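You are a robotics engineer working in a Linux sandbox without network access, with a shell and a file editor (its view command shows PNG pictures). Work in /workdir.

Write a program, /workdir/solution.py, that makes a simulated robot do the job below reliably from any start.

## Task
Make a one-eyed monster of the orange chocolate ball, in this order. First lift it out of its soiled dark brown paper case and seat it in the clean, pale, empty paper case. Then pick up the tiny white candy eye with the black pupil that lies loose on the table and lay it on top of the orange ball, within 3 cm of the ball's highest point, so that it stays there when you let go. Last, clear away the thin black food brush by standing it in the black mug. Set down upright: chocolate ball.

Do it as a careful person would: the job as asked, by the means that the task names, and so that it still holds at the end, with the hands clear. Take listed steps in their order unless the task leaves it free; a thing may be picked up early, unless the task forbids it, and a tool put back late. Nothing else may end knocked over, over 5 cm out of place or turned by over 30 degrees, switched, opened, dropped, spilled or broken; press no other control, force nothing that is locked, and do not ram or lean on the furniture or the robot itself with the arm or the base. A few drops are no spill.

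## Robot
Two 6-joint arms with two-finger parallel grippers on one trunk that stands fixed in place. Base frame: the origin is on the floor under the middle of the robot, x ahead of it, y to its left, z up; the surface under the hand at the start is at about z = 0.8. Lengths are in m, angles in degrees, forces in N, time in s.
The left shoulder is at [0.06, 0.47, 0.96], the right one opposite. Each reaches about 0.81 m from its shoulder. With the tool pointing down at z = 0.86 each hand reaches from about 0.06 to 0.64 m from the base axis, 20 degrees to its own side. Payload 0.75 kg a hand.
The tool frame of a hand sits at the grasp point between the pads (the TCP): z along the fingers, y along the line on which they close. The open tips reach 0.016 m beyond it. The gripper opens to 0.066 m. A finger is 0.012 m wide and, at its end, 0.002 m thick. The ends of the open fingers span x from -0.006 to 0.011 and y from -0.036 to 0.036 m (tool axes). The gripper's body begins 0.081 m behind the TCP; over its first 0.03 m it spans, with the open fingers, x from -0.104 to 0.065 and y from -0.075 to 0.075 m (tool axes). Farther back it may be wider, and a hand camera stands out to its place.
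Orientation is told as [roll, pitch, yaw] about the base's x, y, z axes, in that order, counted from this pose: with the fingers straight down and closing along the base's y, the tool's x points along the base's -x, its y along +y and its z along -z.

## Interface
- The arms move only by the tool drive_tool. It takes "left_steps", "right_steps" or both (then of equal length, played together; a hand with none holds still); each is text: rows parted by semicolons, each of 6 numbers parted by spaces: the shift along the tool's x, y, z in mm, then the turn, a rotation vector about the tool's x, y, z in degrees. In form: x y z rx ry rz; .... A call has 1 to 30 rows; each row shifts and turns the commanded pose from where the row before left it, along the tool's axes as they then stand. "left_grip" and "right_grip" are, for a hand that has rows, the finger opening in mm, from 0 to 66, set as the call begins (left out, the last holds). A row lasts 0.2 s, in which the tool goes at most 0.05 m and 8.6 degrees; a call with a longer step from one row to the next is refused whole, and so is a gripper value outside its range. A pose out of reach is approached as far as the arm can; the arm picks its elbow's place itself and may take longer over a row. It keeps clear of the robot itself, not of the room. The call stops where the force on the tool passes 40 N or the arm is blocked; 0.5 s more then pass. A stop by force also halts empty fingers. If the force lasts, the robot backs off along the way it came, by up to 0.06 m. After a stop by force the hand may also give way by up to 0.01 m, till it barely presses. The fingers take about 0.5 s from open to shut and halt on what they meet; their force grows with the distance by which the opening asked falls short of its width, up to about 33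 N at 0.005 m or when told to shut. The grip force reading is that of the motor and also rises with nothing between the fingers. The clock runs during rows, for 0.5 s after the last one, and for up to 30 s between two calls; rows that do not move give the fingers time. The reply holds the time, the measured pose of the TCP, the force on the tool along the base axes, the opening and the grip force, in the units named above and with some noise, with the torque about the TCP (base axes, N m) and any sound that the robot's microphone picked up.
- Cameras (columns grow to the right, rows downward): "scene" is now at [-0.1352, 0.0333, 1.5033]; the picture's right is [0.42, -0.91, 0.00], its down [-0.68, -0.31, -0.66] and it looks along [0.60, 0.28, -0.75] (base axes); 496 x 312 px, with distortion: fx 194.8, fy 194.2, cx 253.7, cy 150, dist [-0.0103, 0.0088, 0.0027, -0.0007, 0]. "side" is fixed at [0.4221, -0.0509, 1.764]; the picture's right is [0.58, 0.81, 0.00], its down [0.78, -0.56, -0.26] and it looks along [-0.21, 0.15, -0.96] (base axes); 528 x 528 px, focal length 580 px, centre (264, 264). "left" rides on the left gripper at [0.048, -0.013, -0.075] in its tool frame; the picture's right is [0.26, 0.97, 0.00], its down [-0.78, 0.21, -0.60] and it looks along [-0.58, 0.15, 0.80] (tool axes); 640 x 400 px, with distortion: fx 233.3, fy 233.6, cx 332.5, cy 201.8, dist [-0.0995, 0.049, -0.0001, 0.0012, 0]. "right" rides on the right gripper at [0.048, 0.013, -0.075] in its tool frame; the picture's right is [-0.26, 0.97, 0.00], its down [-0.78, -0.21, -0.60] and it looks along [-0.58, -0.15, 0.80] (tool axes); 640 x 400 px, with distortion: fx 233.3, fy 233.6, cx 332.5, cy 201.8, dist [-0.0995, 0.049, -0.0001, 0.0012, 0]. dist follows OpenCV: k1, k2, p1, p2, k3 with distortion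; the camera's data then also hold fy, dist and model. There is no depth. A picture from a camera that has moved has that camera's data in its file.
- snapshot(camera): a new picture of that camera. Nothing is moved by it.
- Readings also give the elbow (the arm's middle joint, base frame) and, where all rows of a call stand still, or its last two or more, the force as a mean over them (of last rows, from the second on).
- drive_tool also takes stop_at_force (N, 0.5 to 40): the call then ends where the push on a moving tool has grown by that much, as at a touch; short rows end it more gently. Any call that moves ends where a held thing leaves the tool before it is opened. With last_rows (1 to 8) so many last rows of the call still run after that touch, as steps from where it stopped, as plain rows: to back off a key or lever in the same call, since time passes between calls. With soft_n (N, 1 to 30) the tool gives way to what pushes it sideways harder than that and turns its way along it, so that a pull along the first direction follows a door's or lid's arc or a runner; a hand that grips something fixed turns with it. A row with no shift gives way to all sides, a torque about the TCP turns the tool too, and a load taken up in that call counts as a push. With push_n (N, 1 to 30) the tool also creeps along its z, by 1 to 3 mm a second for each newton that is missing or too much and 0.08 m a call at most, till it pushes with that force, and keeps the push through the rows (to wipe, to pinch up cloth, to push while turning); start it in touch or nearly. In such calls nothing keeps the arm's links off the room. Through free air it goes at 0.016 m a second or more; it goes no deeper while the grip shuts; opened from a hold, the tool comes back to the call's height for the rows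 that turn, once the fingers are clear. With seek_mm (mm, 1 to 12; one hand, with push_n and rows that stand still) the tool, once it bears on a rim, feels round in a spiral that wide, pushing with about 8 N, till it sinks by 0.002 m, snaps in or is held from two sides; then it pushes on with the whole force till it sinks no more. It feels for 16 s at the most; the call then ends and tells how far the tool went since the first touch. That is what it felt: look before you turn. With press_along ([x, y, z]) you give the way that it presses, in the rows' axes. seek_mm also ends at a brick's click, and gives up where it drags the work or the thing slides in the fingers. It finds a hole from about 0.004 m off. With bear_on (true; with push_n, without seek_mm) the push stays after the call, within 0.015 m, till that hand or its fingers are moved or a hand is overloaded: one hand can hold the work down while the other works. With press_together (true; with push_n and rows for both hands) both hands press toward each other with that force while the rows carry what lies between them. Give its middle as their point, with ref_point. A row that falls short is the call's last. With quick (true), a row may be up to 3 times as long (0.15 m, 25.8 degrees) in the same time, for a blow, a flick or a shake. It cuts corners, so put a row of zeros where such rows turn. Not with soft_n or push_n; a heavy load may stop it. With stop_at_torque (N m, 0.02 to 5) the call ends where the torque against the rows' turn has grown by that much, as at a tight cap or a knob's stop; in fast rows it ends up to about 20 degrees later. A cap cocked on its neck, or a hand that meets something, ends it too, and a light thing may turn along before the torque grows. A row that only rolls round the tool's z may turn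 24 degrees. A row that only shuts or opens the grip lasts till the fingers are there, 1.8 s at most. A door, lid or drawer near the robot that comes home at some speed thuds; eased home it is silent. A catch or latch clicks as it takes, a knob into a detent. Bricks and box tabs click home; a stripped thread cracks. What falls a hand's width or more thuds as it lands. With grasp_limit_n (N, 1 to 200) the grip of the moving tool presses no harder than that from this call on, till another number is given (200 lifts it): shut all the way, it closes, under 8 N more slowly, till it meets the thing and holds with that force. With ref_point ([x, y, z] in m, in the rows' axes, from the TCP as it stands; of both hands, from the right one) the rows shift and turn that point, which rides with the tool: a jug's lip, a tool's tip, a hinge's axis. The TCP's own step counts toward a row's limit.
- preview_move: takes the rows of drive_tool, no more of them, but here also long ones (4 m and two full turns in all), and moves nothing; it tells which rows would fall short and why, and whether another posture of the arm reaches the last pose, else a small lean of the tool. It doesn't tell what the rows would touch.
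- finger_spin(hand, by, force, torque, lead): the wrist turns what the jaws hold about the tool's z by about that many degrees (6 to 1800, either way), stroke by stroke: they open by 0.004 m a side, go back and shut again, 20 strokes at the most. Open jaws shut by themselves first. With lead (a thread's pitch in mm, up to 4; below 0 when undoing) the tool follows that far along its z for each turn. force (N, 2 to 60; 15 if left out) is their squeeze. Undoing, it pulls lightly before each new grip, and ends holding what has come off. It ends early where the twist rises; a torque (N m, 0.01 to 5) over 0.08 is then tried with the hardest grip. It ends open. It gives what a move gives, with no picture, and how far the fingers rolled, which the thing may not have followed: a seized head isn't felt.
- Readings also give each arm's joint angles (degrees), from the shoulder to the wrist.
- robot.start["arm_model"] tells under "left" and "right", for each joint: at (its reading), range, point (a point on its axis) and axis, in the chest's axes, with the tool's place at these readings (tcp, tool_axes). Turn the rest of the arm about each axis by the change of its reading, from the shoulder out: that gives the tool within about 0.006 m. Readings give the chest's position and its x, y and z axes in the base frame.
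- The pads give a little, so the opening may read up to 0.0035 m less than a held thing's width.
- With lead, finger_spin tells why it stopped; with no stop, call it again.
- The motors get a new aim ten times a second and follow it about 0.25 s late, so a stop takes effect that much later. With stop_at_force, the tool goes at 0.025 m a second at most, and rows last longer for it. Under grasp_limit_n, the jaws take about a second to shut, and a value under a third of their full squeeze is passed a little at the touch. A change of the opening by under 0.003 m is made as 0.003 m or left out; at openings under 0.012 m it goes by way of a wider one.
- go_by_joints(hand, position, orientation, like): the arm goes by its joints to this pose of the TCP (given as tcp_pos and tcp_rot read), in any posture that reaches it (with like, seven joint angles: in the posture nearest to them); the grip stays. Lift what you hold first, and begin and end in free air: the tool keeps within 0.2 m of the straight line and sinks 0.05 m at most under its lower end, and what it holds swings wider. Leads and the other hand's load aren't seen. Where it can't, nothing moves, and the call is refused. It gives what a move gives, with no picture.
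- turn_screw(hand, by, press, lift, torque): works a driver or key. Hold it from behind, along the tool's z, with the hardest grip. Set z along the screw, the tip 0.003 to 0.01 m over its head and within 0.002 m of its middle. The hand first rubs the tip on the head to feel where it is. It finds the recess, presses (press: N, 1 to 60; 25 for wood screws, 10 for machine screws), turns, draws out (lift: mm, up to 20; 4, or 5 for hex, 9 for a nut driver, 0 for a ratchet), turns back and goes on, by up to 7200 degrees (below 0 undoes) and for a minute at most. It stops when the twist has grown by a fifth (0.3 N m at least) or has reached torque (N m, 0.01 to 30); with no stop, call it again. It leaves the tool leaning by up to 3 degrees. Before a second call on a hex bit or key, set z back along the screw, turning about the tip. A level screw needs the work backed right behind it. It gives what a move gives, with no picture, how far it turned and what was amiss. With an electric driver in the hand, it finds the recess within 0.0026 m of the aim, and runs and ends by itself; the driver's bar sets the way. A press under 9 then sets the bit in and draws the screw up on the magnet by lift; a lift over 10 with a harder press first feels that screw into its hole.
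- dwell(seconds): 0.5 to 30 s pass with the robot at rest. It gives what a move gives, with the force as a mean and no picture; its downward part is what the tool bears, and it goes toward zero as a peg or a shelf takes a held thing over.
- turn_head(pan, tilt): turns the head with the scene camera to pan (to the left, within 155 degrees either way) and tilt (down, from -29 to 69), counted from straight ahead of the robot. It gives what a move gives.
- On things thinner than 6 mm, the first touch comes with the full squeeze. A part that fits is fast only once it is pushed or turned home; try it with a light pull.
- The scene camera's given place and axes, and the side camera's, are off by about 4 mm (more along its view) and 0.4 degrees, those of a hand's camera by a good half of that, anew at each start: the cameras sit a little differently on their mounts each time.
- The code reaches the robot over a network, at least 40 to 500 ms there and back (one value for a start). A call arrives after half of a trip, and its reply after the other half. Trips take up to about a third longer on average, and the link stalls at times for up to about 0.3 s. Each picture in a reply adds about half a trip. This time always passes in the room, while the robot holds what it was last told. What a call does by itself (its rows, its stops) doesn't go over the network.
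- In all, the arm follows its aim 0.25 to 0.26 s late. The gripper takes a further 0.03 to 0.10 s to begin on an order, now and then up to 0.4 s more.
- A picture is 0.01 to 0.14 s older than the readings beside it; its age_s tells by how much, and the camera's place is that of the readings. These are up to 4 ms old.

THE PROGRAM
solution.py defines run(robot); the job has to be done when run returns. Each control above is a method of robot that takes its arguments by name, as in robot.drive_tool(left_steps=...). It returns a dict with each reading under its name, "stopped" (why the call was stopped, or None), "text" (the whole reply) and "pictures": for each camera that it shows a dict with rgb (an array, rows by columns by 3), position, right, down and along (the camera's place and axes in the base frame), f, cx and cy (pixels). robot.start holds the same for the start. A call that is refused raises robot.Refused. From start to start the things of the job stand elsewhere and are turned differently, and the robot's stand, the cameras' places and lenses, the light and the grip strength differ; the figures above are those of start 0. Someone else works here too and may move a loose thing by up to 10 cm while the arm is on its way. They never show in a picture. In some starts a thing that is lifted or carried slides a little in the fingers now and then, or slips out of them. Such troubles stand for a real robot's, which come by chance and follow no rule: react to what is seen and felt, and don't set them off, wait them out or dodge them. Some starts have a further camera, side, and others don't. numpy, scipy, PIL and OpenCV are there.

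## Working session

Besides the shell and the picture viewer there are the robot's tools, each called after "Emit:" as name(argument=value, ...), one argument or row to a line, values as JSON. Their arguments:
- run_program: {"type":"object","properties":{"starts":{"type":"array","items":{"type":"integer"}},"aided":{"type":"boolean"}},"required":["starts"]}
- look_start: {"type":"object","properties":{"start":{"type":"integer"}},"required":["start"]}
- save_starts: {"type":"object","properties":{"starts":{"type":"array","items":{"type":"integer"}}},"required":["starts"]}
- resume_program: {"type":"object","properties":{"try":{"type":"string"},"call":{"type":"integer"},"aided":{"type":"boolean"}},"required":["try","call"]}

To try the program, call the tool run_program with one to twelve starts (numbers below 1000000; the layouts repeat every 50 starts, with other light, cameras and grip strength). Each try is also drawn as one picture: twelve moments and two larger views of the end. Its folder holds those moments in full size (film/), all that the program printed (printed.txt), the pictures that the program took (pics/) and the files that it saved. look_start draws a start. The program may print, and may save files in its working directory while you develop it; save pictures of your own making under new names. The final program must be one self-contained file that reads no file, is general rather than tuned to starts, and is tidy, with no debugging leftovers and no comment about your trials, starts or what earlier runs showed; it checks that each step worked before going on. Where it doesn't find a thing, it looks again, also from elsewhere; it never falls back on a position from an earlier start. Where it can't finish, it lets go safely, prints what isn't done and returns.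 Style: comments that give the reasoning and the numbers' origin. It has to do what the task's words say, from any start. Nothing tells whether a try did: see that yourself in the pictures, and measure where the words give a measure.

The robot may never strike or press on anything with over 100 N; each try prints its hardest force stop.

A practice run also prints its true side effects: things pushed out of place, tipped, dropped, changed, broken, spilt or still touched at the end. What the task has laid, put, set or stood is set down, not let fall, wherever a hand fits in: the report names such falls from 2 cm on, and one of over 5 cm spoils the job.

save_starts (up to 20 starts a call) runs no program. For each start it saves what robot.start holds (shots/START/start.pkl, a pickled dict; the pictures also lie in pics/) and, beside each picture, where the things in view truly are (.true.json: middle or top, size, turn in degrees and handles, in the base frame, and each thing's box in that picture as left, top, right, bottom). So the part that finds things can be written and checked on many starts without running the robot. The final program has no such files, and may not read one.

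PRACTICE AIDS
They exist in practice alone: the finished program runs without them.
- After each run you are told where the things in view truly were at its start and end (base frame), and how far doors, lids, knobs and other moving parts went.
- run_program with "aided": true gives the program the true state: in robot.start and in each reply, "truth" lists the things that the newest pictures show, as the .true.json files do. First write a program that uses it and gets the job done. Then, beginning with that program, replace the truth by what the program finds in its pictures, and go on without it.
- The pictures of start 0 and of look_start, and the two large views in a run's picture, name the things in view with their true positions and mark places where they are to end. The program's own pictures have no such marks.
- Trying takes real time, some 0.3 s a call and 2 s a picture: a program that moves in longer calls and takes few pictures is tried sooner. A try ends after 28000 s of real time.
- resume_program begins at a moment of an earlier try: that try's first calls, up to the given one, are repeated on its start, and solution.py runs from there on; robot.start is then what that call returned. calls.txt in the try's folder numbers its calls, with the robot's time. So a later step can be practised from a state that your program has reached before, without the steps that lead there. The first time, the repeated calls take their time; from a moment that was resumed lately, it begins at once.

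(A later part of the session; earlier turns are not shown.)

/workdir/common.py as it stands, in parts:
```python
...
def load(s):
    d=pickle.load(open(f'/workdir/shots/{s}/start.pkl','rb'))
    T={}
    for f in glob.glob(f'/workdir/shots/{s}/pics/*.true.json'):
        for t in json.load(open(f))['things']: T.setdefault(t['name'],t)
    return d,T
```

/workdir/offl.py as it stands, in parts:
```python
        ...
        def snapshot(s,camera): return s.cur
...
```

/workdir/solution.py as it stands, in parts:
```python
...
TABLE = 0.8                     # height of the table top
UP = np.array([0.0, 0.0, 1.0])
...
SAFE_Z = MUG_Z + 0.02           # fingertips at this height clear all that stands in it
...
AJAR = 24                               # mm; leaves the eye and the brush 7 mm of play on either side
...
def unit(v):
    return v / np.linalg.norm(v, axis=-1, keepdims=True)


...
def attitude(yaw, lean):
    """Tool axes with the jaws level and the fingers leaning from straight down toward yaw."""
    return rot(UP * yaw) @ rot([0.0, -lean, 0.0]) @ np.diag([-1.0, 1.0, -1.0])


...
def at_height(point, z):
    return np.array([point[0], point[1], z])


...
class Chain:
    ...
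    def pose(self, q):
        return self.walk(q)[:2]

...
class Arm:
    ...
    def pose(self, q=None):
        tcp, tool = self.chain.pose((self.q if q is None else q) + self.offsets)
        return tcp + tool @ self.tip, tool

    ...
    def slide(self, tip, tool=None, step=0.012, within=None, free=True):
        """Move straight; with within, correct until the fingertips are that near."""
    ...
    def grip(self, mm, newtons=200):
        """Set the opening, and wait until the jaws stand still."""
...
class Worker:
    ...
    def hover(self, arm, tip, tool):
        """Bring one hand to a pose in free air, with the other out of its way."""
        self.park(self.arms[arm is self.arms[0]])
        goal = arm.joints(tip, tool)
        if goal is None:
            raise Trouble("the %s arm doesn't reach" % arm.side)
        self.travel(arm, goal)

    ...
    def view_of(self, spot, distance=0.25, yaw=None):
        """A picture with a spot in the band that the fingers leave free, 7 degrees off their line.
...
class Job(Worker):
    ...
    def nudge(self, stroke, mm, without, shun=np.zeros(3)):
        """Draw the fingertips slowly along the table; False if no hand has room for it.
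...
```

```bash
cd /workdir && cat src/g_room.py src/h_work.py
```

```text
# ---------------------------------------------------------------- keeping clear

def hand_points(opening):
    """Points on the gripper's skin, from its tips in tool axes, at most 25 mm apart."""
    fingers = finger_corners(opening, (0.0, 0.006, 0.013, 0.022, 0.035, 0.055, 0.08)).reshape(-1, 3)
    # The body's stated box, continued back to the wrist, and the camera that stands out from it.
    box = itertools.product(np.linspace(-0.104, 0.065, 8), np.linspace(-0.075, 0.075, 7),
                            (-0.081, -0.105, -0.13, -0.155))
    camera = itertools.product((0.048, 0.065), (-0.035, 0.0, 0.035), (-0.068,))
    return np.vstack([fingers, np.array(list(box) + list(camera)) - TIP])


def stand_off(tip, tool):
    """Where a hand waits and looks before it goes to tip: drawn back till it is above the mug."""
    return tip - tool[:, 2] * max(0.07, (SAFE_Z - tip[2]) / -tool[2, 2])


def approach(tip, tool):
    """The poses that a grasp passes through: on the way in, at the thing, and lifting it."""
    far = stand_off(tip, tool)
    return [(place, tool) for place in (far, (far + tip) / 2, tip, tip + 0.045 * UP)]


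class Room:
    """Where the things were last seen, and how near a hand comes to them."""

    # Each thing as upright posts under its noted place: their radius, and a padding all round.
    SHAPES = {"ball": (0, BALL_R), "soiled case": (CASE_R + 0.001, 0), "mug": (MUG_R, 0),
              "clean case": (CASE_R + 0.001, 0), "eye": (EYE_R, 0), "brush": (0, 0.004),
              "standing brush": (0.065, 0)}

    def __init__(self):
        self.at = {}                        # by name: a middle, or the two ends of the brush
        self.lost = {}                      # by name: where to begin the search
        self.front = ZONE[0]                # x of the table's front edge
        self.seat = None                    # the case that the ball sits in, or "table", if known
        self.foot = -UP                     # the way that the ball's foot faces, as far as is known
        self.upright = True                 # false from a fall until the ball is set upright again
        self.knots = []                     # the dark blots that the table had from the start
        self.pushed = collections.defaultdict(float)    # by name: how far the hands have shifted it
        self.whim = 0.0                     # chance in the merits, so that a retry goes another way
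        self.daring = 0.0                   # how much of the margins a plan may use up
        self.dice = np.random.default_rng(0)
        self.handle = np.ones(36, bool)     # the directions in which the mug's handle may lie

    def note(self, name, place):
        if name == "mug" and (name not in self.at or apart(place, self.at[name]) > MOVED):
            self.handle[:] = True
        self.at[name] = place
        self.lost.pop(name, None)
        if name == "mug" and "standing brush" in self.at:
            self.at["standing brush"] = place + 0.04 * UP
        if name == "ball" and self.seat in CASES:
            self.at[self.seat] = at_height(place, CASE_Z)

    def lose(self, name):
        self.lost[name] = middle_of(self.at.pop(name))
        return Trouble("the %s isn't where it was" % name)

    def on_spot(self, place):
        """The things that stand on one spot, as the ball and its case do."""
        return [name for name, spot in self.at.items() if apart(spot, place) < 0.015]

    def posts(self, without):
        """Rows of x, y, top, radius, padding."""
        posts = [(*spot, *self.SHAPES[name]) for name, place in self.at.items() if name not in without
                 for spot in (np.linspace(*place, 24) if name == "brush" else [place])]
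        if "mug" in self.at:
            posts += [(*spot[:2], TABLE + 0.066, 0, 0.02)
                      for spot in self.at["mug"] + 0.058 * circle(36)[self.handle]]
        return np.array(posts).reshape(-1, 5)

    def clearance(self, tip, tool, points, without=()):
        """The least gap between these points of a hand and the room, less what they may be off.

        That is 2 mm at the fingertips and grows by 3 degrees' worth with the distance from them.
        The last 15 mm of the fingers may come down on the table.
        """
        far = np.linalg.norm(points * [1, 0, 1], axis=1)
        x, y, z = (tip + points @ tool.T).T
        gaps = np.minimum(np.where(far > 0.015, z - TABLE, 1),
                          np.maximum(BACK_X - x, z - BACK_Z))
        posts = self.posts(without)
        if len(posts):
            aside = np.hypot(x[:, None] - posts[:, 0], y[:, None] - posts[:, 1]) - posts[:, 3]
            above = z[:, None] - posts[:, 2]
            outside = np.hypot(np.maximum(aside, 0), np.maximum(above, 0))
            depth = np.minimum(np.maximum(aside, above), 0)
            gaps = np.minimum(gaps, (outside + depth - posts[:, 4]).min(1))
        return (gaps - 0.002 - 0.05 * far).min()

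    def covers(self, place, view, names):
        """Whether a camera has a place in line with the ball or with the mouth of a case or the mug."""
        return any(apart(view.on_level(view.pixels(place), spot[2]), spot) < MUG_R
                   for name, spot in self.at.items() if name in names)

    def merit(self, arm, poses, points, without=()):
        """How well an arm can take all these poses: 1 with room to spare, -9 not at all.

        Enough to spare is 8 mm from the things and 8 degrees from the joints' limits. An elbow
        bent by under 45 degrees costs a little: friction then reads as nearly the 40 N of a stop.
        """
        merit, bend = 1.0, np.radians(45)
        for tip, tool in poses:
            q = arm.joints(tip, tool)
            if q is None:
                return -9.0
            gap = self.clearance(tip, tool, points, without)
            if gap < -0.002 - self.daring:      # margins and all, the gripper is smaller than its box
                return -9.0
            merit = min(merit, arm.leeway(q) / np.radians(8), gap / 0.008)
            bend = min(bend, q[2] - arm.chain.straight)
        return merit - (45 - np.degrees(bend)) / 80 + self.whim * self.dice.random()

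    def grasps(self, arm, place, lean, grasp, mm, without=()):
        """(merit, tool axes) for each way to turn a hand for a grasp at this lean and opening.

        grasp gives the fingertips' place for the thing's place and the tool axes.
        """
        # The camera's line of sight to the fingertips has to be free, too.
        points = np.vstack([hand_points(mm / 1000), np.linspace(0, 1, 8)[:, None] * arm.lens_place])
        without = self.on_spot(place) + list(without)
        most = 90 if self.daring else 60
        tools = {turn: attitude(arm.bearing(place) + np.radians(turn), lean)
                 for turn in range(-most, most + 1, 10)}
        return [(self.merit(arm, approach(grasp(place, tool), tool), points, without) - abs(turn) / 500, tool)
                for turn, tool in tools.items()]


# ---------------------------------------------------------------- moving, looking and holding

# Fingertip poses of the left hand (x, y, z, yaw, lean in degrees) from which its camera covers
# its half of the zone; the right hand's are mirrored. They differ enough to tell the joints'
# errors apart, and keep 65 mm above the mug, since the arm isn't calibrated yet.
SURVEY = [(0.30, 0.35, 1.00, 0, -12), (0.28, 0.15, 0.99, -20, -15), (0.35, 0.15, 1.00, 5, -6),
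          (0.41, 0.21, 0.98, -20, 0), (0.42, 0.13, 0.97, -50, 25), (0.36, 0.27, 0.96, 10, 25),
          (0.46, 0.35, 0.97, -65, 5)]
PARK = (0.30, 0.45, 1.05, 0, 0)
MIRROR_Y = 0.05     # the middle of the things

# In tool axes, from a hand's camera through the band of its picture that the fingers leave free.
SIGHT = unit(np.array([-0.12, 0, 0.99]))

FINDERS = {"mug": find_mugs, "ball": find_balls, "clean case": find_cases, "eye": find_eyes,
           "brush": find_brushes}

# What a hand holds, and the pose and the openings (held, in m, and open, in mm) of its grasp.
Hold = collections.namedtuple("Hold", "arm name place tip tool width mm")


def agreed(sights):
    """Of (score, place, view), the group on one spot with the highest sum, the clearest last.

    What merely looks like a thing from one side isn't seen there from the others.
    """
    groups = [[sight for sight in sights if apart(middle_of(sight[1]), middle_of(place)) < MOVED]
              for _, place, _ in sights]
    group = max(groups, key=lambda group: sum(sight[0] for sight in group), default=[])
    return sorted(group, key=lambda sight: sight[0])


def posture(arm, x, y, z, yaw, lean):
    return arm.joints(np.array([x, MIRROR_Y + arm.sign * (y - MIRROR_Y), z]),
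                      attitude(np.radians(arm.sign * yaw), np.radians(lean)))


def parked(arm):
    return np.abs(posture(arm, *PARK) - arm.q).max() < np.radians(5)


class Worker:
    """Both arms and the head, with what they know of the room."""

    def __init__(self, robot):
        self.robot, self.room, self.hold = robot, Room(), None
        self.surveyed = self.troubled = False
        self.arms = [Arm(robot, "right"), Arm(robot, "left")]
        self.head_shift = np.zeros(3)       # the head camera's true place less its stated one

    # ------------------------------------------------------------ getting about

    def travel(self, arm, goal):
        """Go by the joints, 35 mm a row, with the arm raised at the shoulder no more than needed."""
        points = np.vstack([hand_points(arm.opening), arm.load])

        def gap(q):
            return self.room.clearance(*arm.pose(q), points)

        if gap(goal) < -0.005 - self.room.daring:
            raise Trouble("there is no room for the %s hand" % arm.side)
        # Off the table, and out of a case or the mug, the only way is up. The ball goes up by 40 mm,
        # so that it still clears the rims if it slides down in the fingers.
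        lift, with_ball = [arm.q], self.hold is not None and self.hold[:2] == (arm, "ball")
        for floor in (TABLE + (0.064 if with_ball else 0.018), TABLE + 0.06, SAFE_Z):
            while len(lift) < 16 and (gap(lift[-1]) < 0 or arm.pose(lift[-1])[0][2] < floor):
                lift.append(arm.upward(0.01 * len(lift))[-1])
            start = lift[-1]
            between, pace = np.linspace(start, goal, 7), 0.035
            # A ball that slips out rolls on as the hand went, so it is carried straight and slowly.
            if with_ball:
                pace = 0.016
                with contextlib.suppress(Trouble):
                    between = [start] + arm.line(*arm.pose(goal), 0.02, start)
            enough = min(0.02, gap(start), gap(goal)) - 0.002
            # A load is kept low, so that a slip is a short fall; else the way leads over anything.
            lowest = min(arm.pose(start)[0][2], arm.pose(goal)[0][2]) if self.hold else SAFE_Z
            for height in np.arange(lowest, 1.2, 0.012):
                marks = np.array([start] + [arm.raised(q, height) for q in between] + [goal])
                gone = np.r_[0, np.cumsum(np.abs(np.diff(marks, axis=0) * LEVERS).max(1))]
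                stops = np.linspace(0, gone[-1], int(gone[-1] / pace) + 2)[1:]
                path = np.column_stack([np.interp(stops, gone, joint) for joint in marks.T])
                if all(arm.leeway(q) > -np.radians(3.5) and gap(q) >= enough for q in path):
                    return arm.follow(lift[1:] + list(path))
        raise Trouble("the %s arm finds no free way" % arm.side)

    def park(self, arm):
        if not parked(arm):
            self.travel(arm, posture(arm, *PARK))

    def hands_are_clear(self):
        return not self.hold and all(map(parked, self.arms))

    def hover(self, arm, tip, tool):
        """Bring one hand to a pose in free air, with the other out of its way."""
        self.park(self.arms[arm is self.arms[0]])
        goal = arm.joints(tip, tool)
        if goal is None:
            raise Trouble("the %s arm doesn't reach" % arm.side)
        self.travel(arm, goal)

    # ------------------------------------------------------------ looking

    def survey(self):
        """Calibrate on a round of pictures of the table, and find the things in them."""
        room, views = self.room, []
        for arm in self.arms:
            arm.jump(posture(arm, *PARK))
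        for arm in self.arms:
            own = []
            for pose in SURVEY:
                self.travel(arm, posture(arm, *pose))
                own.append(arm.look())
            self.park(arm)
            calibrate_mount(arm, own)
            views += own
        calibrate_joints(self.arms, views)
        self.robot.turn_head(pan=5, tilt=52)
        head = self.head_view()
        room.front, room.seat = table_front(head), "soiled case"
        for name in FINDERS:
            room.lost[name] = np.array([0.36, MIRROR_Y, TABLE])
            sights = [(*sight, view) for view in views for sight in self.find(name, view)]
            for _, place, view in agreed(sights):
                self.note(name, place, view)
            print("# found", name, 1000 * room.at.get(name, UP).ravel())  # DEV
        room.knots = [place for view in views for _, place in find_blots(view)]
        shifts = [room.at[name] - place for name in ("ball", "clean case", "mug") if name in room.at
                  for _, place in self.find(name, head, around(room.at[name], 0.03))[:1]]
        self.head_shift = np.median(shifts, 0) * [1, 1, 0] if shifts else np.zeros(3)
        self.surveyed = True
        print("# head", 1000 * np.array(shifts).ravel(), room.front)  # DEV

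    def find(self, name, view, zone=ZONE):
        """A finder's sights, less those beyond the table's edge and those on other things."""
        others = {"mug": (), "clean case": ("mug", "soiled case"),
                  "eye": ("mug", "ball") + CASES}.get(name, ("mug",))
        return [(score, place) for score, place in FINDERS[name](view, zone)
                if middle_of(place)[0] > self.room.front - 0.012
                and not self.room.covers(middle_of(place), view, others)]

    def note(self, name, place, view):
        self.room.note(name, place)
        if name == "mug":
            self.room.handle &= handle_places(place, view)

    def head_view(self):
        view = View(self.robot.snapshot(camera="scene")["pictures"]["scene"])
        view.place += self.head_shift
        for arm in self.arms:
            arm.mask_links(view)
        return view

    def sight(self, name, view):
        """Where a view shows a thing that may have been moved by 10 cm, or None."""
        before = self.room.at[name]
        places = [place for _, place in self.find(name, view, around(middle_of(before), 0.14))]
        if name in ("ball", "eye", "clean case") and not places:
            places = [place for _, place in FINDERS[name](view, around(before, MOVED), wary=False)]
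        if name == "brush" and not places and any(      # with neither end in sight it can't be traced
                brush_nearby(view, first + BRUSH_GRIP * unit(last - first), unit(last - first)) is not None
                for first, last in (before, before[::-1])):
            places = [before]
        print("# sight", name, [1000 * (place - before).ravel() for place in places])  # DEV
        # A part of the brush doesn't always tell which end is which.
        either_way = places + [place[::-1] for place in places if name == "brush"]
        return ([place for place in either_way if apart(place, before) < MOVED] + places + [None])[0]

    def measure(self, name, view):
        """Note where a view shows a thing that should be in it. If it has moved, plans are void."""
        before, place = self.room.at[name], self.sight(name, view)
        if place is None:
            raise self.room.lose(name)
        self.note(name, place, view)
        if apart(place, before) > MOVED:
            raise Trouble("the %s has moved" % name)
        return place

    def watch_mug(self):
        """The mug is tall enough to be in a hand's way, so the head checks on it where it can."""
        view, mug = self.head_view(), self.room.at["mug"]
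        place, contrast = self.sight("mug", view), mug_contrast(view, mug)
        print("# mug contrast", contrast)  # DEV
        # In place its foot has a contrast of 0.7 or more, 40 mm off one of 0.5 or less.
        if contrast < 0.55 or (place is not None and 2 * MOVED < apart(place, mug) and not contrast > 0.7):
            self.room.note("mug", mug if place is None else place)
            raise self.room.lose("mug")

    def view_of(self, spot, distance=0.25, yaw=None):
        """A picture with a spot in the band that the fingers leave free, 7 degrees off their line.

        It is taken from about that yaw, else from the side of a shoulder; None if no hand can.
        """
        options = []
        for arm, lean, turn in itertools.product([self.hold.arm] if self.hold else self.arms,
                                                 (10, 25, 40), (0, -30, 30)):
            facing = arm.bearing(spot) if yaw is None else np.radians(yaw)
            tool = attitude(facing + np.radians(turn), np.radians(lean))
            tip = spot - tool @ (distance * SIGHT + arm.lens_place)
            merit = self.room.merit(arm, [(tip, tool)], np.vstack([hand_points(0.066), arm.load]))
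            options.append((merit - lean / 100 - abs(turn) / 500 - apart(tip, arm.pose()[0]) / 3,
                            arm, tip, tool))
        merit, arm, tip, tool = best(options)
        if merit < -5:
            return None
        self.hover(arm, tip, tool)
        return arm.look()

    def views_of(self, spot, distance):
        """Pictures of a spot from several sides, each taken only when it is asked for."""
        return filter(None, (self.view_of(spot, distance, yaw) for yaw in (None, 0, 110, -110)))

    def scan(self, hint):
        """Pictures of a place, and then outward from it over all of the zone."""
        yield from self.views_of(hint, 0.22)
        # The free band covers 0.12 by 0.3 m of the table; each place comes into several pictures.
        spots = level_grid(np.add(ZONE, [0.04, 0, 0.06, 0]), hint[2], 0.08)[:, ::2].reshape(-1, 3)
        yield from filter(None, map(self.view_of, sorted(spots, key=lambda spot: apart(spot, hint))))

    def search(self, name):
        for view in self.scan(at_height(self.room.lost[name], MUG_Z if name == "mug" else TABLE)):
            for _, place in self.find(name, view):
                print("# search", name, _, 1000 * place.ravel())  # DEV
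                return self.note(name, place, view)
        raise Missing("the %s is nowhere to be seen" % name)

    # ------------------------------------------------------------ holding

    def pick_up(self, arm, name, newtons, widths, load):
        """Shut the open jaws on a thing; load is its outline, from the tips in tool axes."""
        mm = arm.mm
        arm.grip(0, newtons)
        if arm.opening > widths[1]:     # their friction on the table may have stalled them
            arm.grip(0, newtons + 12)
        print("# grip", name, arm.opening, arm.squeeze)  # DEV
        if not widths[0] < arm.opening < widths[1]:
            arm.grip(mm)
            arm.rise(0.045)
            raise self.room.lose(name)
        self.hold = Hold(arm, name, self.room.at.pop(name), *arm.pose(), arm.opening, mm)
        arm.load = load

    def still_held(self):
        return self.hold.arm.opening > 0.6 * self.hold.width

    def check_hold(self):
        if not self.still_held():
            raise Trouble("the %s has slipped out" % self.hold.name)

    def ball_in_hand(self, view):
        """Where a hand's picture shows the ball between the fingers, in tool axes; else None."""
        tip, tool = view.arm.pose()
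        way, share = fit_ball(view, tip - 0.005 * tool[:, 2] - view.place)
        held = (view.place + way - tip) @ tool
        print("# in hand", 1000 * held, view.opening, share)  # DEV
        return held if share > 0.3 and np.linalg.norm(held) < 0.02 else None

    def let_go(self, place, name=None):
        """Open the jaws, note where (and as what) the thing should now be, and draw the hand back."""
        hold, arm = self.hold, self.hold.arm
        for _ in range(3):
            tip = arm.pose()[0]
            arm.grip(hold.mm)
            if arm.opening > hold.mm / 1000 - 0.0018:
                self.hold, arm.load = None, np.empty((0, 3))
                if place is not None:
                    self.room.note(name or hold.name, place)
                arm.rise(0.045)
                if hold.name != "ball" or self.ball_in_hand(arm.look()) is None:
                    return
                arm.slide(tip, step=0.006, free=False)      # its case is wedged on the fingers
            # Higher up there is more room. The gripper may also have left out a change of under
            # 3 mm; a firmer grip makes the change larger.
            self.hold = hold
            arm.grip(0, BALL_SQUEEZE + 8)
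            arm.rise(0.004)
        raise Trouble("the fingers don't come free")

    def put_back(self):
        """Set the held thing down where it was taken, or next to there if that place is taken."""
        hold, arm = self.hold, self.hold.arm
        points = np.vstack([hand_points(hold.mm / 1000), arm.load])
        points = points[(hold.tip + points @ hold.tool.T)[:, 2] > TABLE + 0.012]
        own = [name for name in self.room.on_spot(hold.place) if "case" in name and hold.name == "ball"]
        for shift in np.vstack([np.zeros(3), 0.05 * circle(8), 0.09 * circle(12)]):
            tip = hold.tip + shift
            poses = [(tip, hold.tool), (tip + 0.045 * UP, hold.tool)]
            on_table = np.min(hold.place[..., 0]) + shift[0] > self.room.front + 0.02 * shift.any()
            if on_table and self.room.merit(arm, poses, points, () if shift.any() else own) > -5:
                break
        if apart(arm.pose()[0], tip) > 0.005:
            # Up first: the load may be down in a case that is no longer counted on.
            arm.rise(max(tip[2] + 0.045 - arm.pose()[0][2], 0))
            self.hover(arm, tip + 0.045 * UP, hold.tool)
        self.check_hold()
        arm.lower(tip + 0.004 * UP, hold.tool, 0.016)    # it may have slid down in the fingers
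        if hold.name == "ball":     # at full depth the fingers would jam in a case as they open
            arm.lower(arm.pose()[0] + 0.004 * UP, hold.tool, past=0)
        self.let_go(hold.place + shift)

    def recover(self):
        """After trouble: put back what is held, and get both hands clear."""
        if self.hold:
            arm = self.hold.arm
            arm.send([arm.aim] * 3)     # time for the jaws to shut if they are empty
            if self.still_held():
                self.put_back()
            else:
                name, tip = self.hold.name, arm.pose()[0]
                # The hand has gone on by some 50 mm since the thing fell.
                back = self.hold.tip - tip
                self.room.lost[name] = tip + back * 0.05 / max(np.linalg.norm(back), 0.05)
                if name == "ball":
                    self.room.foot, self.room.upright = -UP, False
                self.let_go(None)
        for arm in self.arms:
            if arm.pose()[0][2] < TABLE + 0.04:
                arm.rise(0.045)
            self.park(arm)
            arm.jump(posture(arm, *PARK))
```

```bash
cd /workdir && cat src/f2_eye.py src/z_dev.py dev.sh final.sh build.sh x3.py; sed -n 228,245p src/i_job.py
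```

```text
# ---------------------------------------------------------------- finding the eye

def find_dots(view, zone, z, radius, wary):
    """Dark dots of about this radius at height z as (clearness, place), the clearest first.

    A dot is clear if it is much darker than the darkest spot on a ring round it, and, to a wary
    look, that spot little darker than the ring's mean: lines and crossings of the lace fail at this.
    """
    grid = level_grid(zone, z, radius / 5)
    plan, valid = view.plan(view.grey, grid)
    plan, kernel = blur(plan, 1.2) * valid, ring(8)
    darkest = cv2.erode(plan, kernel, borderValue=0)
    mean = cv2.filter2D(plan, -1, kernel / kernel.sum()) + 1
    clearness = (darkest - plan - wary * (mean - darkest)) / mean
    # A dot has to be 3 px across, and on something light: shadows take away up to two thirds.
    clearness *= valid & (np.linalg.norm(grid - view.place, axis=-1) < view.f * radius / 1.4)
    clearness *= mean > 0.22 * view.wood()
    dots = []
    for r, c in peaks(clearness, 0.14, 10):
        window = np.s_[r - 7:r + 8, c - 7:c + 8]
        weight = np.maximum(darkest[r, c] + plan[r, c] - 2 * plan[window], 0) * disc(7)
        place = np.tensordot(weight, grid[window], 2) / weight.sum()
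        # Threads that run outward from the dot count against it.
        dots.append((clearness[r, c] - 3 * wary * view.threads(place, 3.2 * radius), place))
    return sorted((dot for dot in dots if dot[0] > 0.14), key=lambda dot: -dot[0])


def find_backs(view, zone, z, wary):
    """Even, pale discs of the eye's size at height z as (clearness, place), the clearest first."""
    step = 0.0008
    grid = level_grid(np.add(zone, [-0.011, 0.011, -0.011, 0.011]), z, step)
    rgb, valid = view.plan(view.rgb, grid)
    red, green, blue = np.moveaxis(blur(rgb, 0.8) + 5, -1, 0)
    pale = np.log(green + 2 * blue) - 0.6 * np.log(red)     # sugar has a tenth more of it than wood
    inner, outer, beyond = (np.array([np.roll(pale, -np.round(radius / step * way[:2]).astype(int), (0, 1))
                                      for way in circle(12)]) for radius in (0.0036, 0.007, 0.0104))
    rise = np.clip(inner - outer, -0.1, 0.12)
    # A patch of light on the wood goes on fading beyond the edge, and a highlight is uneven.
    fading, uneven = np.clip(outer - beyond, 0, 0.1).mean(0), np.vstack([inner, pale[None]]).std(0)
    clearness = rise.mean(0) - uneven - (rise.std(0) + fading + uneven) * (1 if wary else 0.3)
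    clearness *= cv2.erode(valid.astype(np.uint8), disc(10 if wary else 4), borderValue=0)
    clearness *= in_zone(grid, zone) & (np.linalg.norm(grid - view.place, axis=-1) < 0.3)
    clearness *= red + green > 0.3 * view.wood()
    return [(6 * clearness[r, c], grid[r, c]) for r, c in peaks(clearness * ~orange(rgb), 0.025, 10)]


def find_eyes(view, zone=ZONE, z=TABLE + EYE_H, wary=True):
    """The eye by its pupil or by its white back, which is faint in this light; the clearest first.

    Where it is known to be, there is no need to be wary, which a finger's shadow would spoil.
    """
    sights = find_dots(view, zone, z, PUPIL_R, wary) + find_backs(view, zone, z, wary)
    return sorted(sights, key=lambda sight: -sight[0])


def find_blots(view, zone=ZONE):
    """Dark blots: knots in the wood, but also an eye on its edge, with its shaded face and shadow."""
    return find_dots(view, zone, TABLE + 0.003, 0.007, False)


def eye_on_ball(view, ball):
    """(clearness, place) of the likeliest eye up to 40 degrees, or 25 mm, from a ball's top.

    Whichever way up it lies, it has a ring of white, with a share of green to red that is higher
    by 0.15 to 0.3 than the orange round it. A highlight is smaller, and adds under 0.1.
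    """
    axes = tilts(np.radians(40))
    places, rims = ball + (BALL_R + EYE_H) * axes[..., 2], circle(16) @ axes.transpose(0, 2, 1)
    share = (view.rgb[..., 1] + 5) / (view.rgb[..., 0] + 5)
    white, skin = (view.sample(share, places[:, None] + radius * rims) for radius in (0.0038, 0.009))
    clearness = np.percentile(white, 20, axis=1) - np.percentile(skin, 60, axis=1)
    facing = (unit(view.place - places) * axes[..., 2]).sum(1) > 0.4
    return best(zip(clearness * facing * view.shows(places), places))




RESUME = None
EXP = None
JOBS = []
_init = Worker.__init__
def _init2(self, robot):
    _init(self, robot); JOBS.append(self)
Worker.__init__ = _init2
class Done(BaseException): pass
_run = run
def run(robot):
    import pickle, traceback, sys
    log, old, start = [], [], robot.start
    if RESUME:
        start, old = pickle.load(open('/workdir/runs/%s/log.pkl' % RESUME[0], 'rb'))
        old = old[:RESUME[1]]
    class W:
        Refused = robot.Refused
        def __getattr__(s, name):
            def call(**kw):
                if len(log) < len(old):
                    assert old[len(log)][0] == name, (len(log), name, old[len(log)][0])
                    log.append(old[len(log)]); return log[-1][2]
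                if EXP and len(log) == len(old) and JOBS:
                    EXP(JOBS.pop()); raise Done
                try:
                    r = getattr(robot, name)(**kw)
                except robot.Refused as e:
                    log.append((name, kw, e.args)); raise
                log.append((name, kw, r)); return r
            return call
    W.start = start
    np.set_printoptions(precision=2, suppress=True, linewidth=200)
    class Out:
        fresh = True
        def write(s, t):
            if s.fresh and t.strip(): out.write('%3d ' % len(log))
            out.write(t); s.fresh = t.endswith('\n')
        def flush(s): pass
    out = open('out.txt', 'w'); so = sys.stdout; sys.stdout = Out()
    try:
        _run(W())
    except Done:
        pass
    finally:
        sys.stdout = so; out.close()
        pickle.dump((start, log), open('log.pkl', 'wb'))
        print(''.join(l for l in open('out.txt') if l[4:5] != '#')[-700:])
#!/bin/bash
# dev.sh [try call [experiment file]]
cd /workdir; ./build.sh src/z_dev.py $3
[ -n "$1" ] && sed -i "s/^RESUME = None/RESUME = ('$1', $2)/" solution.py
python -c "import ast;ast.parse(open('solution.py').read())"
#!/bin/bash
cd /workdir; ./build.sh lib; grep -v '# DEV$' lib.py | python -c "import sys;print(sys.stdin.read().rstrip())" > ${1:-solution.py}
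#!/bin/bash
# usage: build.sh [extra dev files]
cd /workdir
cat $(ls src/[a-y]_*.py src/[a-y][0-9]_*.py | LC_ALL=C sort) > lib.py
[ "$1" = lib ] || cat lib.py "$@" > solution.py


# test hook: the first DROPS carries let the eye fall on purpose
_carry = Job.carry_low
def _drop(self, arm, tip, tool):
    k = self.__dict__.setdefault('drops', 0)
    if k >= 4:
        return _carry(self, arm, tip, tool)
    self.drops += 1
    rng = np.random.default_rng(int(abs(tip[0] * 1e6)) + k)
    way = unit(at_height(arm.pose()[0] - tip, 0)) @ rot(UP * rng.uniform(-0.6, 0.6))
    self.hover(arm, tip + rng.uniform(0.02, 0.06) * way + 0.004 * UP, tool)
    arm.grip(24); arm.grip(0)
    raise Trouble('TEST drop')
Job.carry_low = _drop
        cases = sorted(CASES, key=lambda case: apart(room.at[case], hint))
        for view in itertools.chain(self.scan(hint), *(self.look_under(case, hint) for case in cases)):
            for score, place in self.find("eye", view)[:1]:
                print("# search eye", [score, 1000 * place])  # DEV
                # A faint sight may be a speck, unless it shows in the same place from elsewhere.
                if score > 0.3 or any(self.find("eye", other, around(place, 0.007))
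                                      for other in self.views_of(place, 0.18)):
                    return room.note("eye", place)
            blots += [(score, place, view) for score, place in find_blots(view, around(hint, 0.16))
                      if all(apart(place, knot) > 0.008 for knot in room.knots)
                      and view.threads(place, 0.012) < 0.03 and place[0] > room.front
                      and not room.covers(place, view, ("mug", "ball") + CASES)]
            print("# blots", [(score, 1000 * place[:2]) for score, place, v in blots if v is view])  # DEV
            if len(agreed(blots)) >= 3:
                self.topple_eye(np.mean([place for _, place, _ in agreed(blots)], 0))
                blots = []
        raise Missing("the eye is nowhere to be seen")
```

```bash
cd /workdir && grep -v "# touch" runs/035_start116/out.txt | sed -n '/ 8[0-9] /,$p' | cut -c1-170 | head -70; cat t70.py; cat t60.py; sed -n 246,262p src/i_job.py
```

```text
 81 # grip eye 0.0095 11.5
 81 # low route 12
 83 # sight ball [array([-0.04, -0.24,  0.17]), array([-0.04, -0.24,  0.17]), array([-0.04, -0.24,  0.17])]
 86 # over ball [-1.82 -0.2   0.5 ] False
 90 # sight ball [array([0.18, 0.49, 1.65]), array([0.18, 0.48, 1.58]), array([0.18, 0.46, 1.38])]
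 90 # eye on ball 0.0322825 [-10.8   -5.99  33.82]
 92 # sight ball [array([ 0.01, -0.45,  0.22]), array([ 0.  , -0.44,  0.18]), array([-0.05, -0.39,  0.38])]
 92 # eye on ball 0.02725485 [-2.95  2.95 35.76]
 94 # sight ball [array([-0.43, -0.38, -2.92]), array([-0.43, -0.38, -2.93]), array([-0.43, -0.38, -2.93])]
 94 # eye on ball 0.026662529 [ -2.85 -15.64  32.3 ]
 96 # blots []
 98 # blots []
100 # blots []
103 # blots []
105 # blots []
107 # blots []
109 # blots []
111 # blots []
113 # blots []
115 # blots [(np.float64(0.198734313249588), array([299.49, 182.44]))]
117 # blots []
119 # blots []
121 # blots []
123 # blots []
125 # blots [(np.float64(0.15716351568698883), array([299.35, 183.01]))]
127 # blots [(np.float64(0.3189236521720886), array([299.98, 182.33]))]
137 Trouble: the eye may have stood on its edge
142 # blots [(np.float64(0.27285799384117126), array([297.46, 199.66]))]
144 # blots [(np.float64(0.252991259098053), array([297.07, 198.99]))]
146 # blots []
148 # blots []
150 # blots [(np.float64(0.36009228229522705), array([297.99, 199.16]))]
158 Trouble: the eye may have stood on its edge
163 # blots []
165 # blots []
167 # blots []
170 # blots []
172 # blots []
174 # blots []
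176 # blots []
178 # blots []
180 # blots []
182 # blots []
184 # blots []
186 # blots []
188 # blots []
190 # blots []
192 # blots []
194 # blots []
196 # blots []
198 # blots []
200 # blots []
202 # blots []
204 # blots []
207 # blots []
209 # blots []
212 # search eye [np.float32(0.2768731), array([617., 117., 804.])]
216 # blots []
219 # blots []
221 # blots []
223 # blots []
225 # blots []
227 # blots []
229 # blots []
231 # blots []
233 # blots []
235 # blots []
237 # blots []
247 # blots []
249 # blots []
import pickle,numpy as np,sys
d,ab=sys.argv[1].split(':'); a,b=map(int,ab.split('-'))
start,log=pickle.load(open('runs/%s/log.pkl'%d,'rb'))
for n in range(a,b+1):
    name,kw,r=log[n-1]
    if not isinstance(r,dict) or 'left_opening' not in r: continue
    s='left' if 'left_steps' in kw else 'right'
    T={t['name']:t for t in r.get('truth',[]) if t['centre'][0]<0.6}
    f=lambda k:(np.round(1000*np.array(T[k]['centre'])).astype(int).tolist(),T[k].get('tilt')) if k in T else ''
    print(n,s[0],kw.get(s+'_grip',''),r[s+'_opening'],r[s+'_finger_force'],np.round(1000*np.array(r[s+'_tcp_pos'])).astype(int).tolist(),*f('chocolate bomb'),*f('paper case'))
import pickle,sys,numpy as np
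for a in sys.argv[1:]:
    d,ab=a.split(':'); a,b=map(int,ab.split('-'))
    start,log=pickle.load(open('runs/'+d+'/log.pkl','rb'))
    for n in range(a,b+1):
        name,kw,r=log[n-1]
        if not isinstance(r,dict) or 'right_opening' not in r: continue
        s='left' if 'left_steps' in kw else 'right'
        T={t['name']:t for t in r.get('truth',[]) if t['centre'][0]<0.6}
        f=lambda k:(np.round(1000*np.array(T[k]['centre'])).astype(int).tolist(),T[k]['tilt']) if k in T else ''
        print(d[9:],n,'t%.1f'%r['t'],'rows',kw.get(s+'_steps','').count(';')+1,kw.get(s+'_grip',''),r[s+'_opening'],r[s+'_finger_force'],np.round(1000*np.array(r[s+'_tcp_pos'])).astype(int).tolist(),'B',*f('chocolate bomb'),'E',*f('candy eye'),(r['stopped'] or '')[11:60])
    def nudge(self, stroke, mm, without, shun=np.zeros(3)):
        """Draw the fingertips slowly along the table; False if no hand has room for it.

        stroke gives, for a hand's tool axes, where they begin and end. The jaws are set across shun.
        """
        room, options = self.room, []
        for arm, turn in itertools.product(self.arms, range(-60, 61, 15)):
            tool = attitude(arm.bearing(stroke(np.eye(3))[0]) + np.radians(turn), np.radians(10))
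            poses = [(at_height(place, z), tool) for place in stroke(tool) for z in (place[2], SAFE_Z)]
            merit = room.merit(arm, poses, hand_points(mm / 1000), without)
            options.append((merit - 3 * abs(tool[:, 1] @ shun), arm, tool))
        merit, arm, tool = best(options)
        if merit < -5:
            return False
        first, last = stroke(tool)
        self.hover(arm, at_height(first, SAFE_Z), tool)
        arm.grip(mm, 8)
```

```bash
cd /workdir && cat > x7.py <<'EOF'


def EXP(job):
    room = job.room
    def truth():
        r = job.robot.snapshot(camera='side') if False else job.robot.snapshot(camera=job.arms[1].side)
        return [(np.round(1000*np.array(t['centre']),1), t.get('tilt'), t.get('turn'), np.round(1000*np.array(t.get('size',0)),1)) for t in r.get('truth', []) if t['name']=='candy eye' and t['centre'][0]<0.6]
    print('before', truth())
    blot = np.array([0.2975, 0.1993, 0.803])
    rolled = at_height(blot - room.knots[-1], 0)
    first, away = at_height(blot, TABLE + HEIGHT), blot - room.at["ball"]
    job.nudge(lambda tool: (first, first + SIGN*np.copysign(0.024, tool[:, 1] @ away) * tool[:, 1]), AJAR, (), unit(rolled))
    job.view_of(blot, 0.18)
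    print('after', truth())
HEIGHT, SIGN = 0.009, 1
EOF
./dev.sh 035_start116 150 x7.py; tail -3 solution.py
```

```text
    job.view_of(blot, 0.18)
    print('after', truth())
HEIGHT, SIGN = 0.009, 1
```

Emit:
resume_program(
  try="035_start116",
  call=150,
  aided=true,
)

```text
start 116: the program ran to its end; ended at 352 s after 12 calls; force stops 0; side effects: none; picture: runs/036_start116/film.png
truly, at the start (base frame, m): chocolate bomb middle [0.43, -0.04, 0.833], turned -90.0 degrees; paper case middle [0.415, 0.142, 0.814], turned -89.0 degrees; candy eye middle [0.32, -0.005, 0.802], turned -95.0 degrees; food brush middle [0.314, 0.122, 0.803], turned -64.0 degrees; mug middle [0.413, 0.336, 0.847], turned -56.0 degrees; soiled paper case middle [0.43, -0.04, 0.814], turned -90.0 degrees; skeleton hand ornament middle [0.648, 0.268, 0.821], turned -90.0 degrees
truly, at the end (base frame, m): chocolate bomb middle [0.415, 0.144, 0.833], turned -79.0 degrees; paper case middle [0.415, 0.142, 0.814], turned -90.0 degrees; candy eye middle [0.284, 0.195, 0.805], turned 117.0 degrees; food brush middle [0.314, 0.122, 0.803], turned -64.0 degrees; mug middle [0.413, 0.336, 0.847], turned -56.0 degrees; soiled paper case middle [0.43, -0.04, 0.814], turned -90.0 degrees; round piping nozzle middle [0.522, -0.344, 0.814], turned -4.0 degrees; round-tip piping bag middle [0.519, -0.438, 0.82]; left table drawer middle [0.471, 0.42, 0.683], slid to 0.0 (shut 0.0, open 0.36); skeleton hand ornament middle [0.648, 0.268, 0.821], turned -90.0 degrees; chocolate bomb with eyes middle [0.661, 0.103, 0.833], turned -90.0 degrees; paper case of the bomb with eyes middle [0.662, 0.1, 0.815], turned -70.0 degrees; grass piping nozzle middle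 [0.601, -0.344, 0.814], turned -177.0 degrees; grass-tip piping bag middle [0.602, -0.438, 0.821]; right table drawer middle [0.471, -0.22, 0.683], slid to 0.0 (shut 0.0, open 0.36); small bowl middle [0.717, 0.044, 0.82], turned -90.0 degrees
truly, parts that move: right table drawer slides from 0 (shut) to 360 (open) mm: 0 at the start, 0 to 0 on the way, 0 at the end; left table drawer slides from 0 (shut) to 360 (open) mm: 0 at the start, 0 to 0 on the way, 0 at the end
137 Trouble: the eye may have stood on its edge
151 before [(array([299., 199., 805.]), 103, None, array([11., 10.,  4.]))]
162 after [(array([284., 195., 805.]), 103, None, array([11., 10.,  4.]))]
```

```bash
cd /workdir && cat runs/036_start116/calls.txt | tail -13 | cut -c1-220; ls runs/036_start116/film runs/036_start116/pics | head -40; python - <<'EOF'
import pickle,numpy as np
start,log=pickle.load(open('runs/036_start116/log.pkl','rb'))
for n in range(151,len(log)+1):
    name,kw,r=log[n-1]
    print(n,name,r.get('left_tcp_pos'),r.get('left_tcp_rot'),r.get('right_tcp_pos'),r.get('right_tcp_rot'),r.get('left_opening'),r.get('right_opening'))
EOF
```

```text
150 299.9 s snapshot
151 330.2 s snapshot
152 332.5 s drive_tool
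153 334.1 s drive_tool
154 337.0 s drive_tool
155 339.1 s drive_tool
156 340.6 s drive_tool
157 343.4 s drive_tool
158 345.3 s drive_tool
159 348.3 s drive_tool
160 351.4 s drive_tool
161 351.6 s snapshot
162 351.9 s snapshot
runs/036_start116/film:
00_0s.png
01_18s.png
02_40s.png
03_66s.png
04_99s.png
05_117s.png
06_148s.png
07_178s.png
08_212s.png
09_255s.png
10_300s.png
11_352s.png

runs/036_start116/pics:
182_left.json
182_left.png
183_left.json
183_left.png
195_left.json
195_left.png
196_left.json
196_left.png
151 snapshot None None None None None None
152 drive_tool [0.2983, 0.1978, 0.93] [1.1, -10.1, -79.5] [0.3002, -0.3504, 1.0614] [0.5, 0.9, -1.6] 0.0244 0.066
153 drive_tool [0.2981, 0.1981, 0.9295] [1.1, -10.0, -79.5] [0.3002, -0.3504, 1.0614] [0.5, 0.9, -1.6] 0.0244 0.066
154 drive_tool [0.299, 0.1979, 0.8365] [1.1, -10.1, -79.4] [0.3002, -0.3503, 1.0613] [0.5, 0.9, -1.6] 0.0244 0.066
155 drive_tool [0.2976, 0.1991, 0.8236] [1.0, -9.8, -79.8] [0.3002, -0.3503, 1.0613] [0.5, 0.9, -1.6] 0.0244 0.066
156 drive_tool [0.2989, 0.1971, 0.8241] [1.3, -10.4, -80.1] [0.3002, -0.3503, 1.0613] [0.5, 0.9, -1.6] 0.0244 0.066
157 drive_tool [0.2746, 0.1926, 0.8238] [1.3, -10.2, -80.0] [0.3002, -0.3503, 1.0613] [0.5, 0.9, -1.6] 0.0244 0.066
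158 drive_tool [0.2804, 0.1937, 0.8343] [0.8, -10.2, -79.5] [0.3002, -0.3503, 1.0612] [0.5, 0.9, -1.6] 0.0244 0.066
159 drive_tool [0.2791, 0.1939, 0.8798] [0.7, -10.2, -79.5] [0.3002, -0.3503, 1.0612] [0.5, 0.9, -1.6] 0.0244 0.066
160 drive_tool [0.3137, 0.1955, 0.9056] [0.7, -10.5, -49.4] [0.3002, -0.3503, 1.0612] [0.5, 0.9, -1.6] 0.0244 0.066
161 snapshot None None None None None None
162 snapshot None None None None None None
```

```bash
cd /workdir && cat > x7.py <<'EOF'


def EXP(job):
    room = job.room
    def truth(tag):
        r = job.robot.snapshot(camera=job.arms[1].side)
        print(tag, 1000*job.arms[1].pose()[0], [(np.round(1000*np.array(t['centre']),1), t.get('tilt'), t.get('turn')) for t in r.get('truth', []) if t['name']=='candy eye' and t['centre'][0]<0.6])
    truth('before')
    blot = np.array([0.2975, 0.1993, 0.803])
    rolled = at_height(blot - room.knots[-1], 0)
    first, away = at_height(blot, TABLE + HEIGHT), blot - room.at["ball"]
    arm = job.arms[1]
    tool = attitude(np.radians(-79.5), np.radians(10))
    job.hover(arm, at_height(first, SAFE_Z), tool)
    arm.grip(AJAR, 8)
    arm.slide(first + 0.012 * UP, tool, within=0.002)
    truth('above')
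    arm.slide(first, tool, step=0.004, within=0.0015)
    truth('down')
    for k in range(3, 9):
        arm.slide(first + SIGN * 0.004 * k * tool[:, 1], tool, step=0.004, free=False)
        truth('push')
HEIGHT, SIGN = 0.009, -1
EOF
./dev.sh 035_start116 150 x7.py; tail -1 solution.py
```

```text
HEIGHT, SIGN = 0.009, -1
```

Emit:
resume_program(
  try="035_start116",
  call=150,
  aided=true,
)

```text
start 116: the program ran to its end; ended at 352 s after 19 calls; force stops 0; side effects: none; picture: runs/037_start116/film.png
truly, at the start (base frame, m): chocolate bomb middle [0.43, -0.04, 0.833], turned -90.0 degrees; paper case middle [0.415, 0.142, 0.814], turned -89.0 degrees; candy eye middle [0.32, -0.005, 0.802], turned -95.0 degrees; food brush middle [0.314, 0.122, 0.803], turned -64.0 degrees; mug middle [0.413, 0.336, 0.847], turned -56.0 degrees; soiled paper case middle [0.43, -0.04, 0.814], turned -90.0 degrees; skeleton hand ornament middle [0.648, 0.268, 0.821], turned -90.0 degrees
truly, at the end (base frame, m): chocolate bomb middle [0.415, 0.144, 0.833], turned -79.0 degrees; paper case middle [0.415, 0.142, 0.814], turned -90.0 degrees; candy eye middle [0.294, 0.196, 0.802], turned 40.0 degrees; food brush middle [0.314, 0.122, 0.803], turned -64.0 degrees; mug middle [0.413, 0.336, 0.847], turned -56.0 degrees; soiled paper case middle [0.43, -0.04, 0.814], turned -90.0 degrees; round piping nozzle middle [0.522, -0.344, 0.814], turned -4.0 degrees; left table drawer middle [0.471, 0.42, 0.683], slid to 0.0 (shut 0.0, open 0.36); round-tip piping bag middle [0.519, -0.438, 0.82]; grass piping nozzle middle [0.601, -0.344, 0.814], turned -177.0 degrees; skeleton hand ornament middle [0.648, 0.268, 0.821], turned -90.0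 degrees; grass-tip piping bag middle [0.602, -0.438, 0.821]; left eye of the bomb middle [0.655, 0.11, 0.866], turned -79.0 degrees; chocolate bomb with eyes middle [0.661, 0.103, 0.833], turned -90.0 degrees; paper case of the bomb with eyes middle [0.662, 0.1, 0.815], turned -70.0 degrees; right table drawer middle [0.471, -0.22, 0.683], slid to 0.0 (shut 0.0, open 0.36)
truly, parts that move: left table drawer slides from 0 (shut) to 360 (open) mm: 0 at the start, 0 to 0 on the way, 0 at the end; right table drawer slides from 0 (shut) to 360 (open) mm: 0 at the start, 0 to 0 on the way, 0 at the end
37 Trouble: the eye may have stood on its edge
151 before [282.32 195.91 951.4 ] [(array([299., 199., 805.]), 103, None)]
155 above [298.78 200.24 821.65] [(array([299., 199., 805.]), 103, None)]
157 down [297.38 200.29 809.04] [(array([299., 199., 805.]), 103, None)]
159 push [286.36 198.01 809.94] [(array([298., 198., 805.]), 103, None)]
161 push [283.25 196.47 811.21] [(array([297., 197., 805.]), 95, None)]
163 push [281.37 195.42 811.07] [(array([295., 196., 805.]), 88, None)]
165 push [274.89 194.31 810.2 ] [(array([292., 196., 805.]), 50, None)]
167 push [271.11 194.24 809.16] [(array([294., 196., 802.]), 0, None)]
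169 push [266.09 194.15 808.86] [(array([294., 196., 802.]), 0, None)]
```

```bash
cd /workdir && cat > x7.py <<'EOF'


def EXP(job):
    room = job.room
    def truth():
        r = job.robot.snapshot(camera=job.arms[1].side)
        return [(np.round(1000*np.array(t['centre']),1), t.get('tilt')) for t in r.get('truth', []) if t['name']=='candy eye' and t['centre'][0]<0.6]
    print('before', truth())
    blot = np.array([0.2975, 0.1993, 0.803])
    rolled = at_height(blot - room.knots[-1], 0)
    first, away = at_height(blot, TABLE + HEIGHT), blot - room.at["ball"]
    def stroke(tool):
        way = SIGN * np.copysign(1, tool[:, 1] @ away) * tool[:, 1]
        return first - 0.014 * way, first + 0.008 * way
    job.nudge(stroke, 0, (), unit(rolled))
    job.view_of(blot, 0.18)
    print('after', truth())
HEIGHT, SIGN = 0.0065, 1
EOF
./dev.sh 035_start116 150 x7.py; tail -1 solution.py
```

```text
HEIGHT, SIGN = 0.0065, 1
```

Emit:
resume_program(
  try="035_start116",
  call=150,
  aided=true,
)

```text
start 116: the program ran to its end; ended at 352 s after 11 calls; force stops 0; side effects: none; picture: runs/038_start116/film.png
truly, at the start (base frame, m): chocolate bomb middle [0.43, -0.04, 0.833], turned -90.0 degrees; paper case middle [0.415, 0.142, 0.814], turned -89.0 degrees; candy eye middle [0.32, -0.005, 0.802], turned -95.0 degrees; food brush middle [0.314, 0.122, 0.803], turned -64.0 degrees; mug middle [0.413, 0.336, 0.847], turned -56.0 degrees; soiled paper case middle [0.43, -0.04, 0.814], turned -90.0 degrees; skeleton hand ornament middle [0.648, 0.268, 0.821], turned -90.0 degrees
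truly, at the end (base frame, m): chocolate bomb middle [0.415, 0.144, 0.833], turned -79.0 degrees; paper case middle [0.415, 0.142, 0.814], turned -90.0 degrees; candy eye middle [0.286, 0.196, 0.805], turned 118.0 degrees; food brush middle [0.314, 0.122, 0.803], turned -64.0 degrees; mug middle [0.413, 0.336, 0.847], turned -56.0 degrees; soiled paper case middle [0.43, -0.04, 0.814], turned -90.0 degrees; round piping nozzle middle [0.522, -0.344, 0.814], turned -4.0 degrees; round-tip piping bag middle [0.519, -0.438, 0.82]; left table drawer middle [0.471, 0.42, 0.683], slid to 0.0 (shut 0.0, open 0.36); skeleton hand ornament middle [0.648, 0.268, 0.821], turned -90.0 degrees; chocolate bomb with eyes middle [0.661, 0.103, 0.833], turned -90.0 degrees; paper case of the bomb with eyes middle [0.662, 0.1, 0.815], turned -70.0 degrees; grass piping nozzle middle [0.601, -0.344, 0.814], turned -177.0 degrees; grass-tip piping bag middle [0.602, -0.438, 0.821]; right table drawer middle [0.471, -0.22, 0.683], slid to 0.0 (shut 0.0, open 0.36); small bowl middle [0.717, 0.044, 0.82], turned -90.0 degrees
truly, parts that move: left table drawer slides from 0 (shut) to 360 (open) mm: 0 at the start, 0 to 0 on the way, 0 at the end; right table drawer slides from 0 (shut) to 360 (open) mm: 0 at the start, 0 to 0 on the way, 0 at the end
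137 Trouble: the eye may have stood on its edge
151 before [(array([299., 199., 805.]), 103)]
161 after [(array([286., 196., 805.]), 103)]
```

```bash
cd /workdir && cat > x7.py <<'EOF'


def EXP(job):
    room = job.room
    def truth(tag):
        r = job.robot.snapshot(camera=job.arms[1].side)
        print(tag, 1000*job.arms[1].pose()[0], [(np.round(1000*np.array(t['centre']),1), t.get('tilt')) for t in r.get('truth', []) if t['name']=='candy eye' and t['centre'][0]<0.6])
    blot = np.array([0.2975, 0.1993, 0.803])
    first = at_height(blot, TABLE + HEIGHT)
    arm = job.arms[1]
    tool = attitude(np.radians(-79.5), np.radians(10))
    job.hover(arm, at_height(first, SAFE_Z), tool)
    arm.grip(AJAR, 8)
    arm.slide(first + 0.012 * UP, tool, within=0.002)
    arm.slide(first, tool, step=0.004, within=0.0015)
    truth('down')
    for k in (-1, 1):
        arm.slide(first + k * 0.019 * tool[:, 1], tool, step=0.02, free=False)
        truth('push')
HEIGHT = 0.008
EOF
./dev.sh 035_start116 150 x7.py; tail -1 solution.py
```

```text
HEIGHT = 0.008
```

Emit:
resume_program(
  try="035_start116",
  call=150,
  aided=true,
)

```text
start 116: the program ran to its end; ended at 343 s after 9 calls; force stops 0; side effects: none; picture: runs/039_start116/film.png
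truly, at the start (base frame, m): chocolate bomb middle [0.43, -0.04, 0.833], turned -90.0 degrees; paper case middle [0.415, 0.142, 0.814], turned -89.0 degrees; candy eye middle [0.32, -0.005, 0.802], turned -95.0 degrees; food brush middle [0.314, 0.122, 0.803], turned -64.0 degrees; mug middle [0.413, 0.336, 0.847], turned -56.0 degrees; soiled paper case middle [0.43, -0.04, 0.814], turned -90.0 degrees; skeleton hand ornament middle [0.648, 0.268, 0.821], turned -90.0 degrees
truly, at the end (base frame, m): chocolate bomb middle [0.415, 0.144, 0.833], turned -79.0 degrees; paper case middle [0.415, 0.142, 0.814], turned -90.0 degrees; candy eye middle [0.294, 0.196, 0.802], turned 153.0 degrees; food brush middle [0.314, 0.122, 0.803], turned -64.0 degrees; mug middle [0.413, 0.336, 0.847], turned -56.0 degrees; soiled paper case middle [0.43, -0.04, 0.814], turned -90.0 degrees; left table drawer middle [0.471, 0.42, 0.683], slid to 0.0 (shut 0.0, open 0.36); round piping nozzle middle [0.522, -0.344, 0.814], turned -4.0 degrees; round-tip piping bag middle [0.519, -0.438, 0.82]; skeleton hand ornament middle [0.648, 0.268, 0.821], turned -90.0 degrees; chocolate bomb with eyes middle [0.661, 0.103, 0.833], turned -90.0 degrees; paper case of the bomb with eyes middle [0.662, 0.1, 0.815], turned -70.0 degrees; grass piping nozzle middle [0.601, -0.344, 0.814], turned -177.0 degrees; grass-tip piping bag middle [0.602, -0.438, 0.821]; small bowl middle [0.717, 0.044, 0.82], turned -90.0 degrees; right table drawer middle [0.471, -0.22, 0.683], slid to 0.0 (shut 0.0, open 0.36)
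truly, parts that move: left table drawer slides from 0 (shut) to 360 (open) mm: 0 at the start, 0 to 0 on the way, 0 at the end; right table drawer slides from 0 (shut) to 360 (open) mm: 0 at the start, 0 to 0 on the way, 0 at the end
137 Trouble: the eye may have stood on its edge
155 down [297.03 200.44 808.25] [(array([299., 199., 805.]), 103)]
157 push [279.66 197.97 808.23] [(array([290., 196., 805.]), 103)]
159 push [316.74 204.41 809.61] [(array([294., 196., 802.]), 180)]
```

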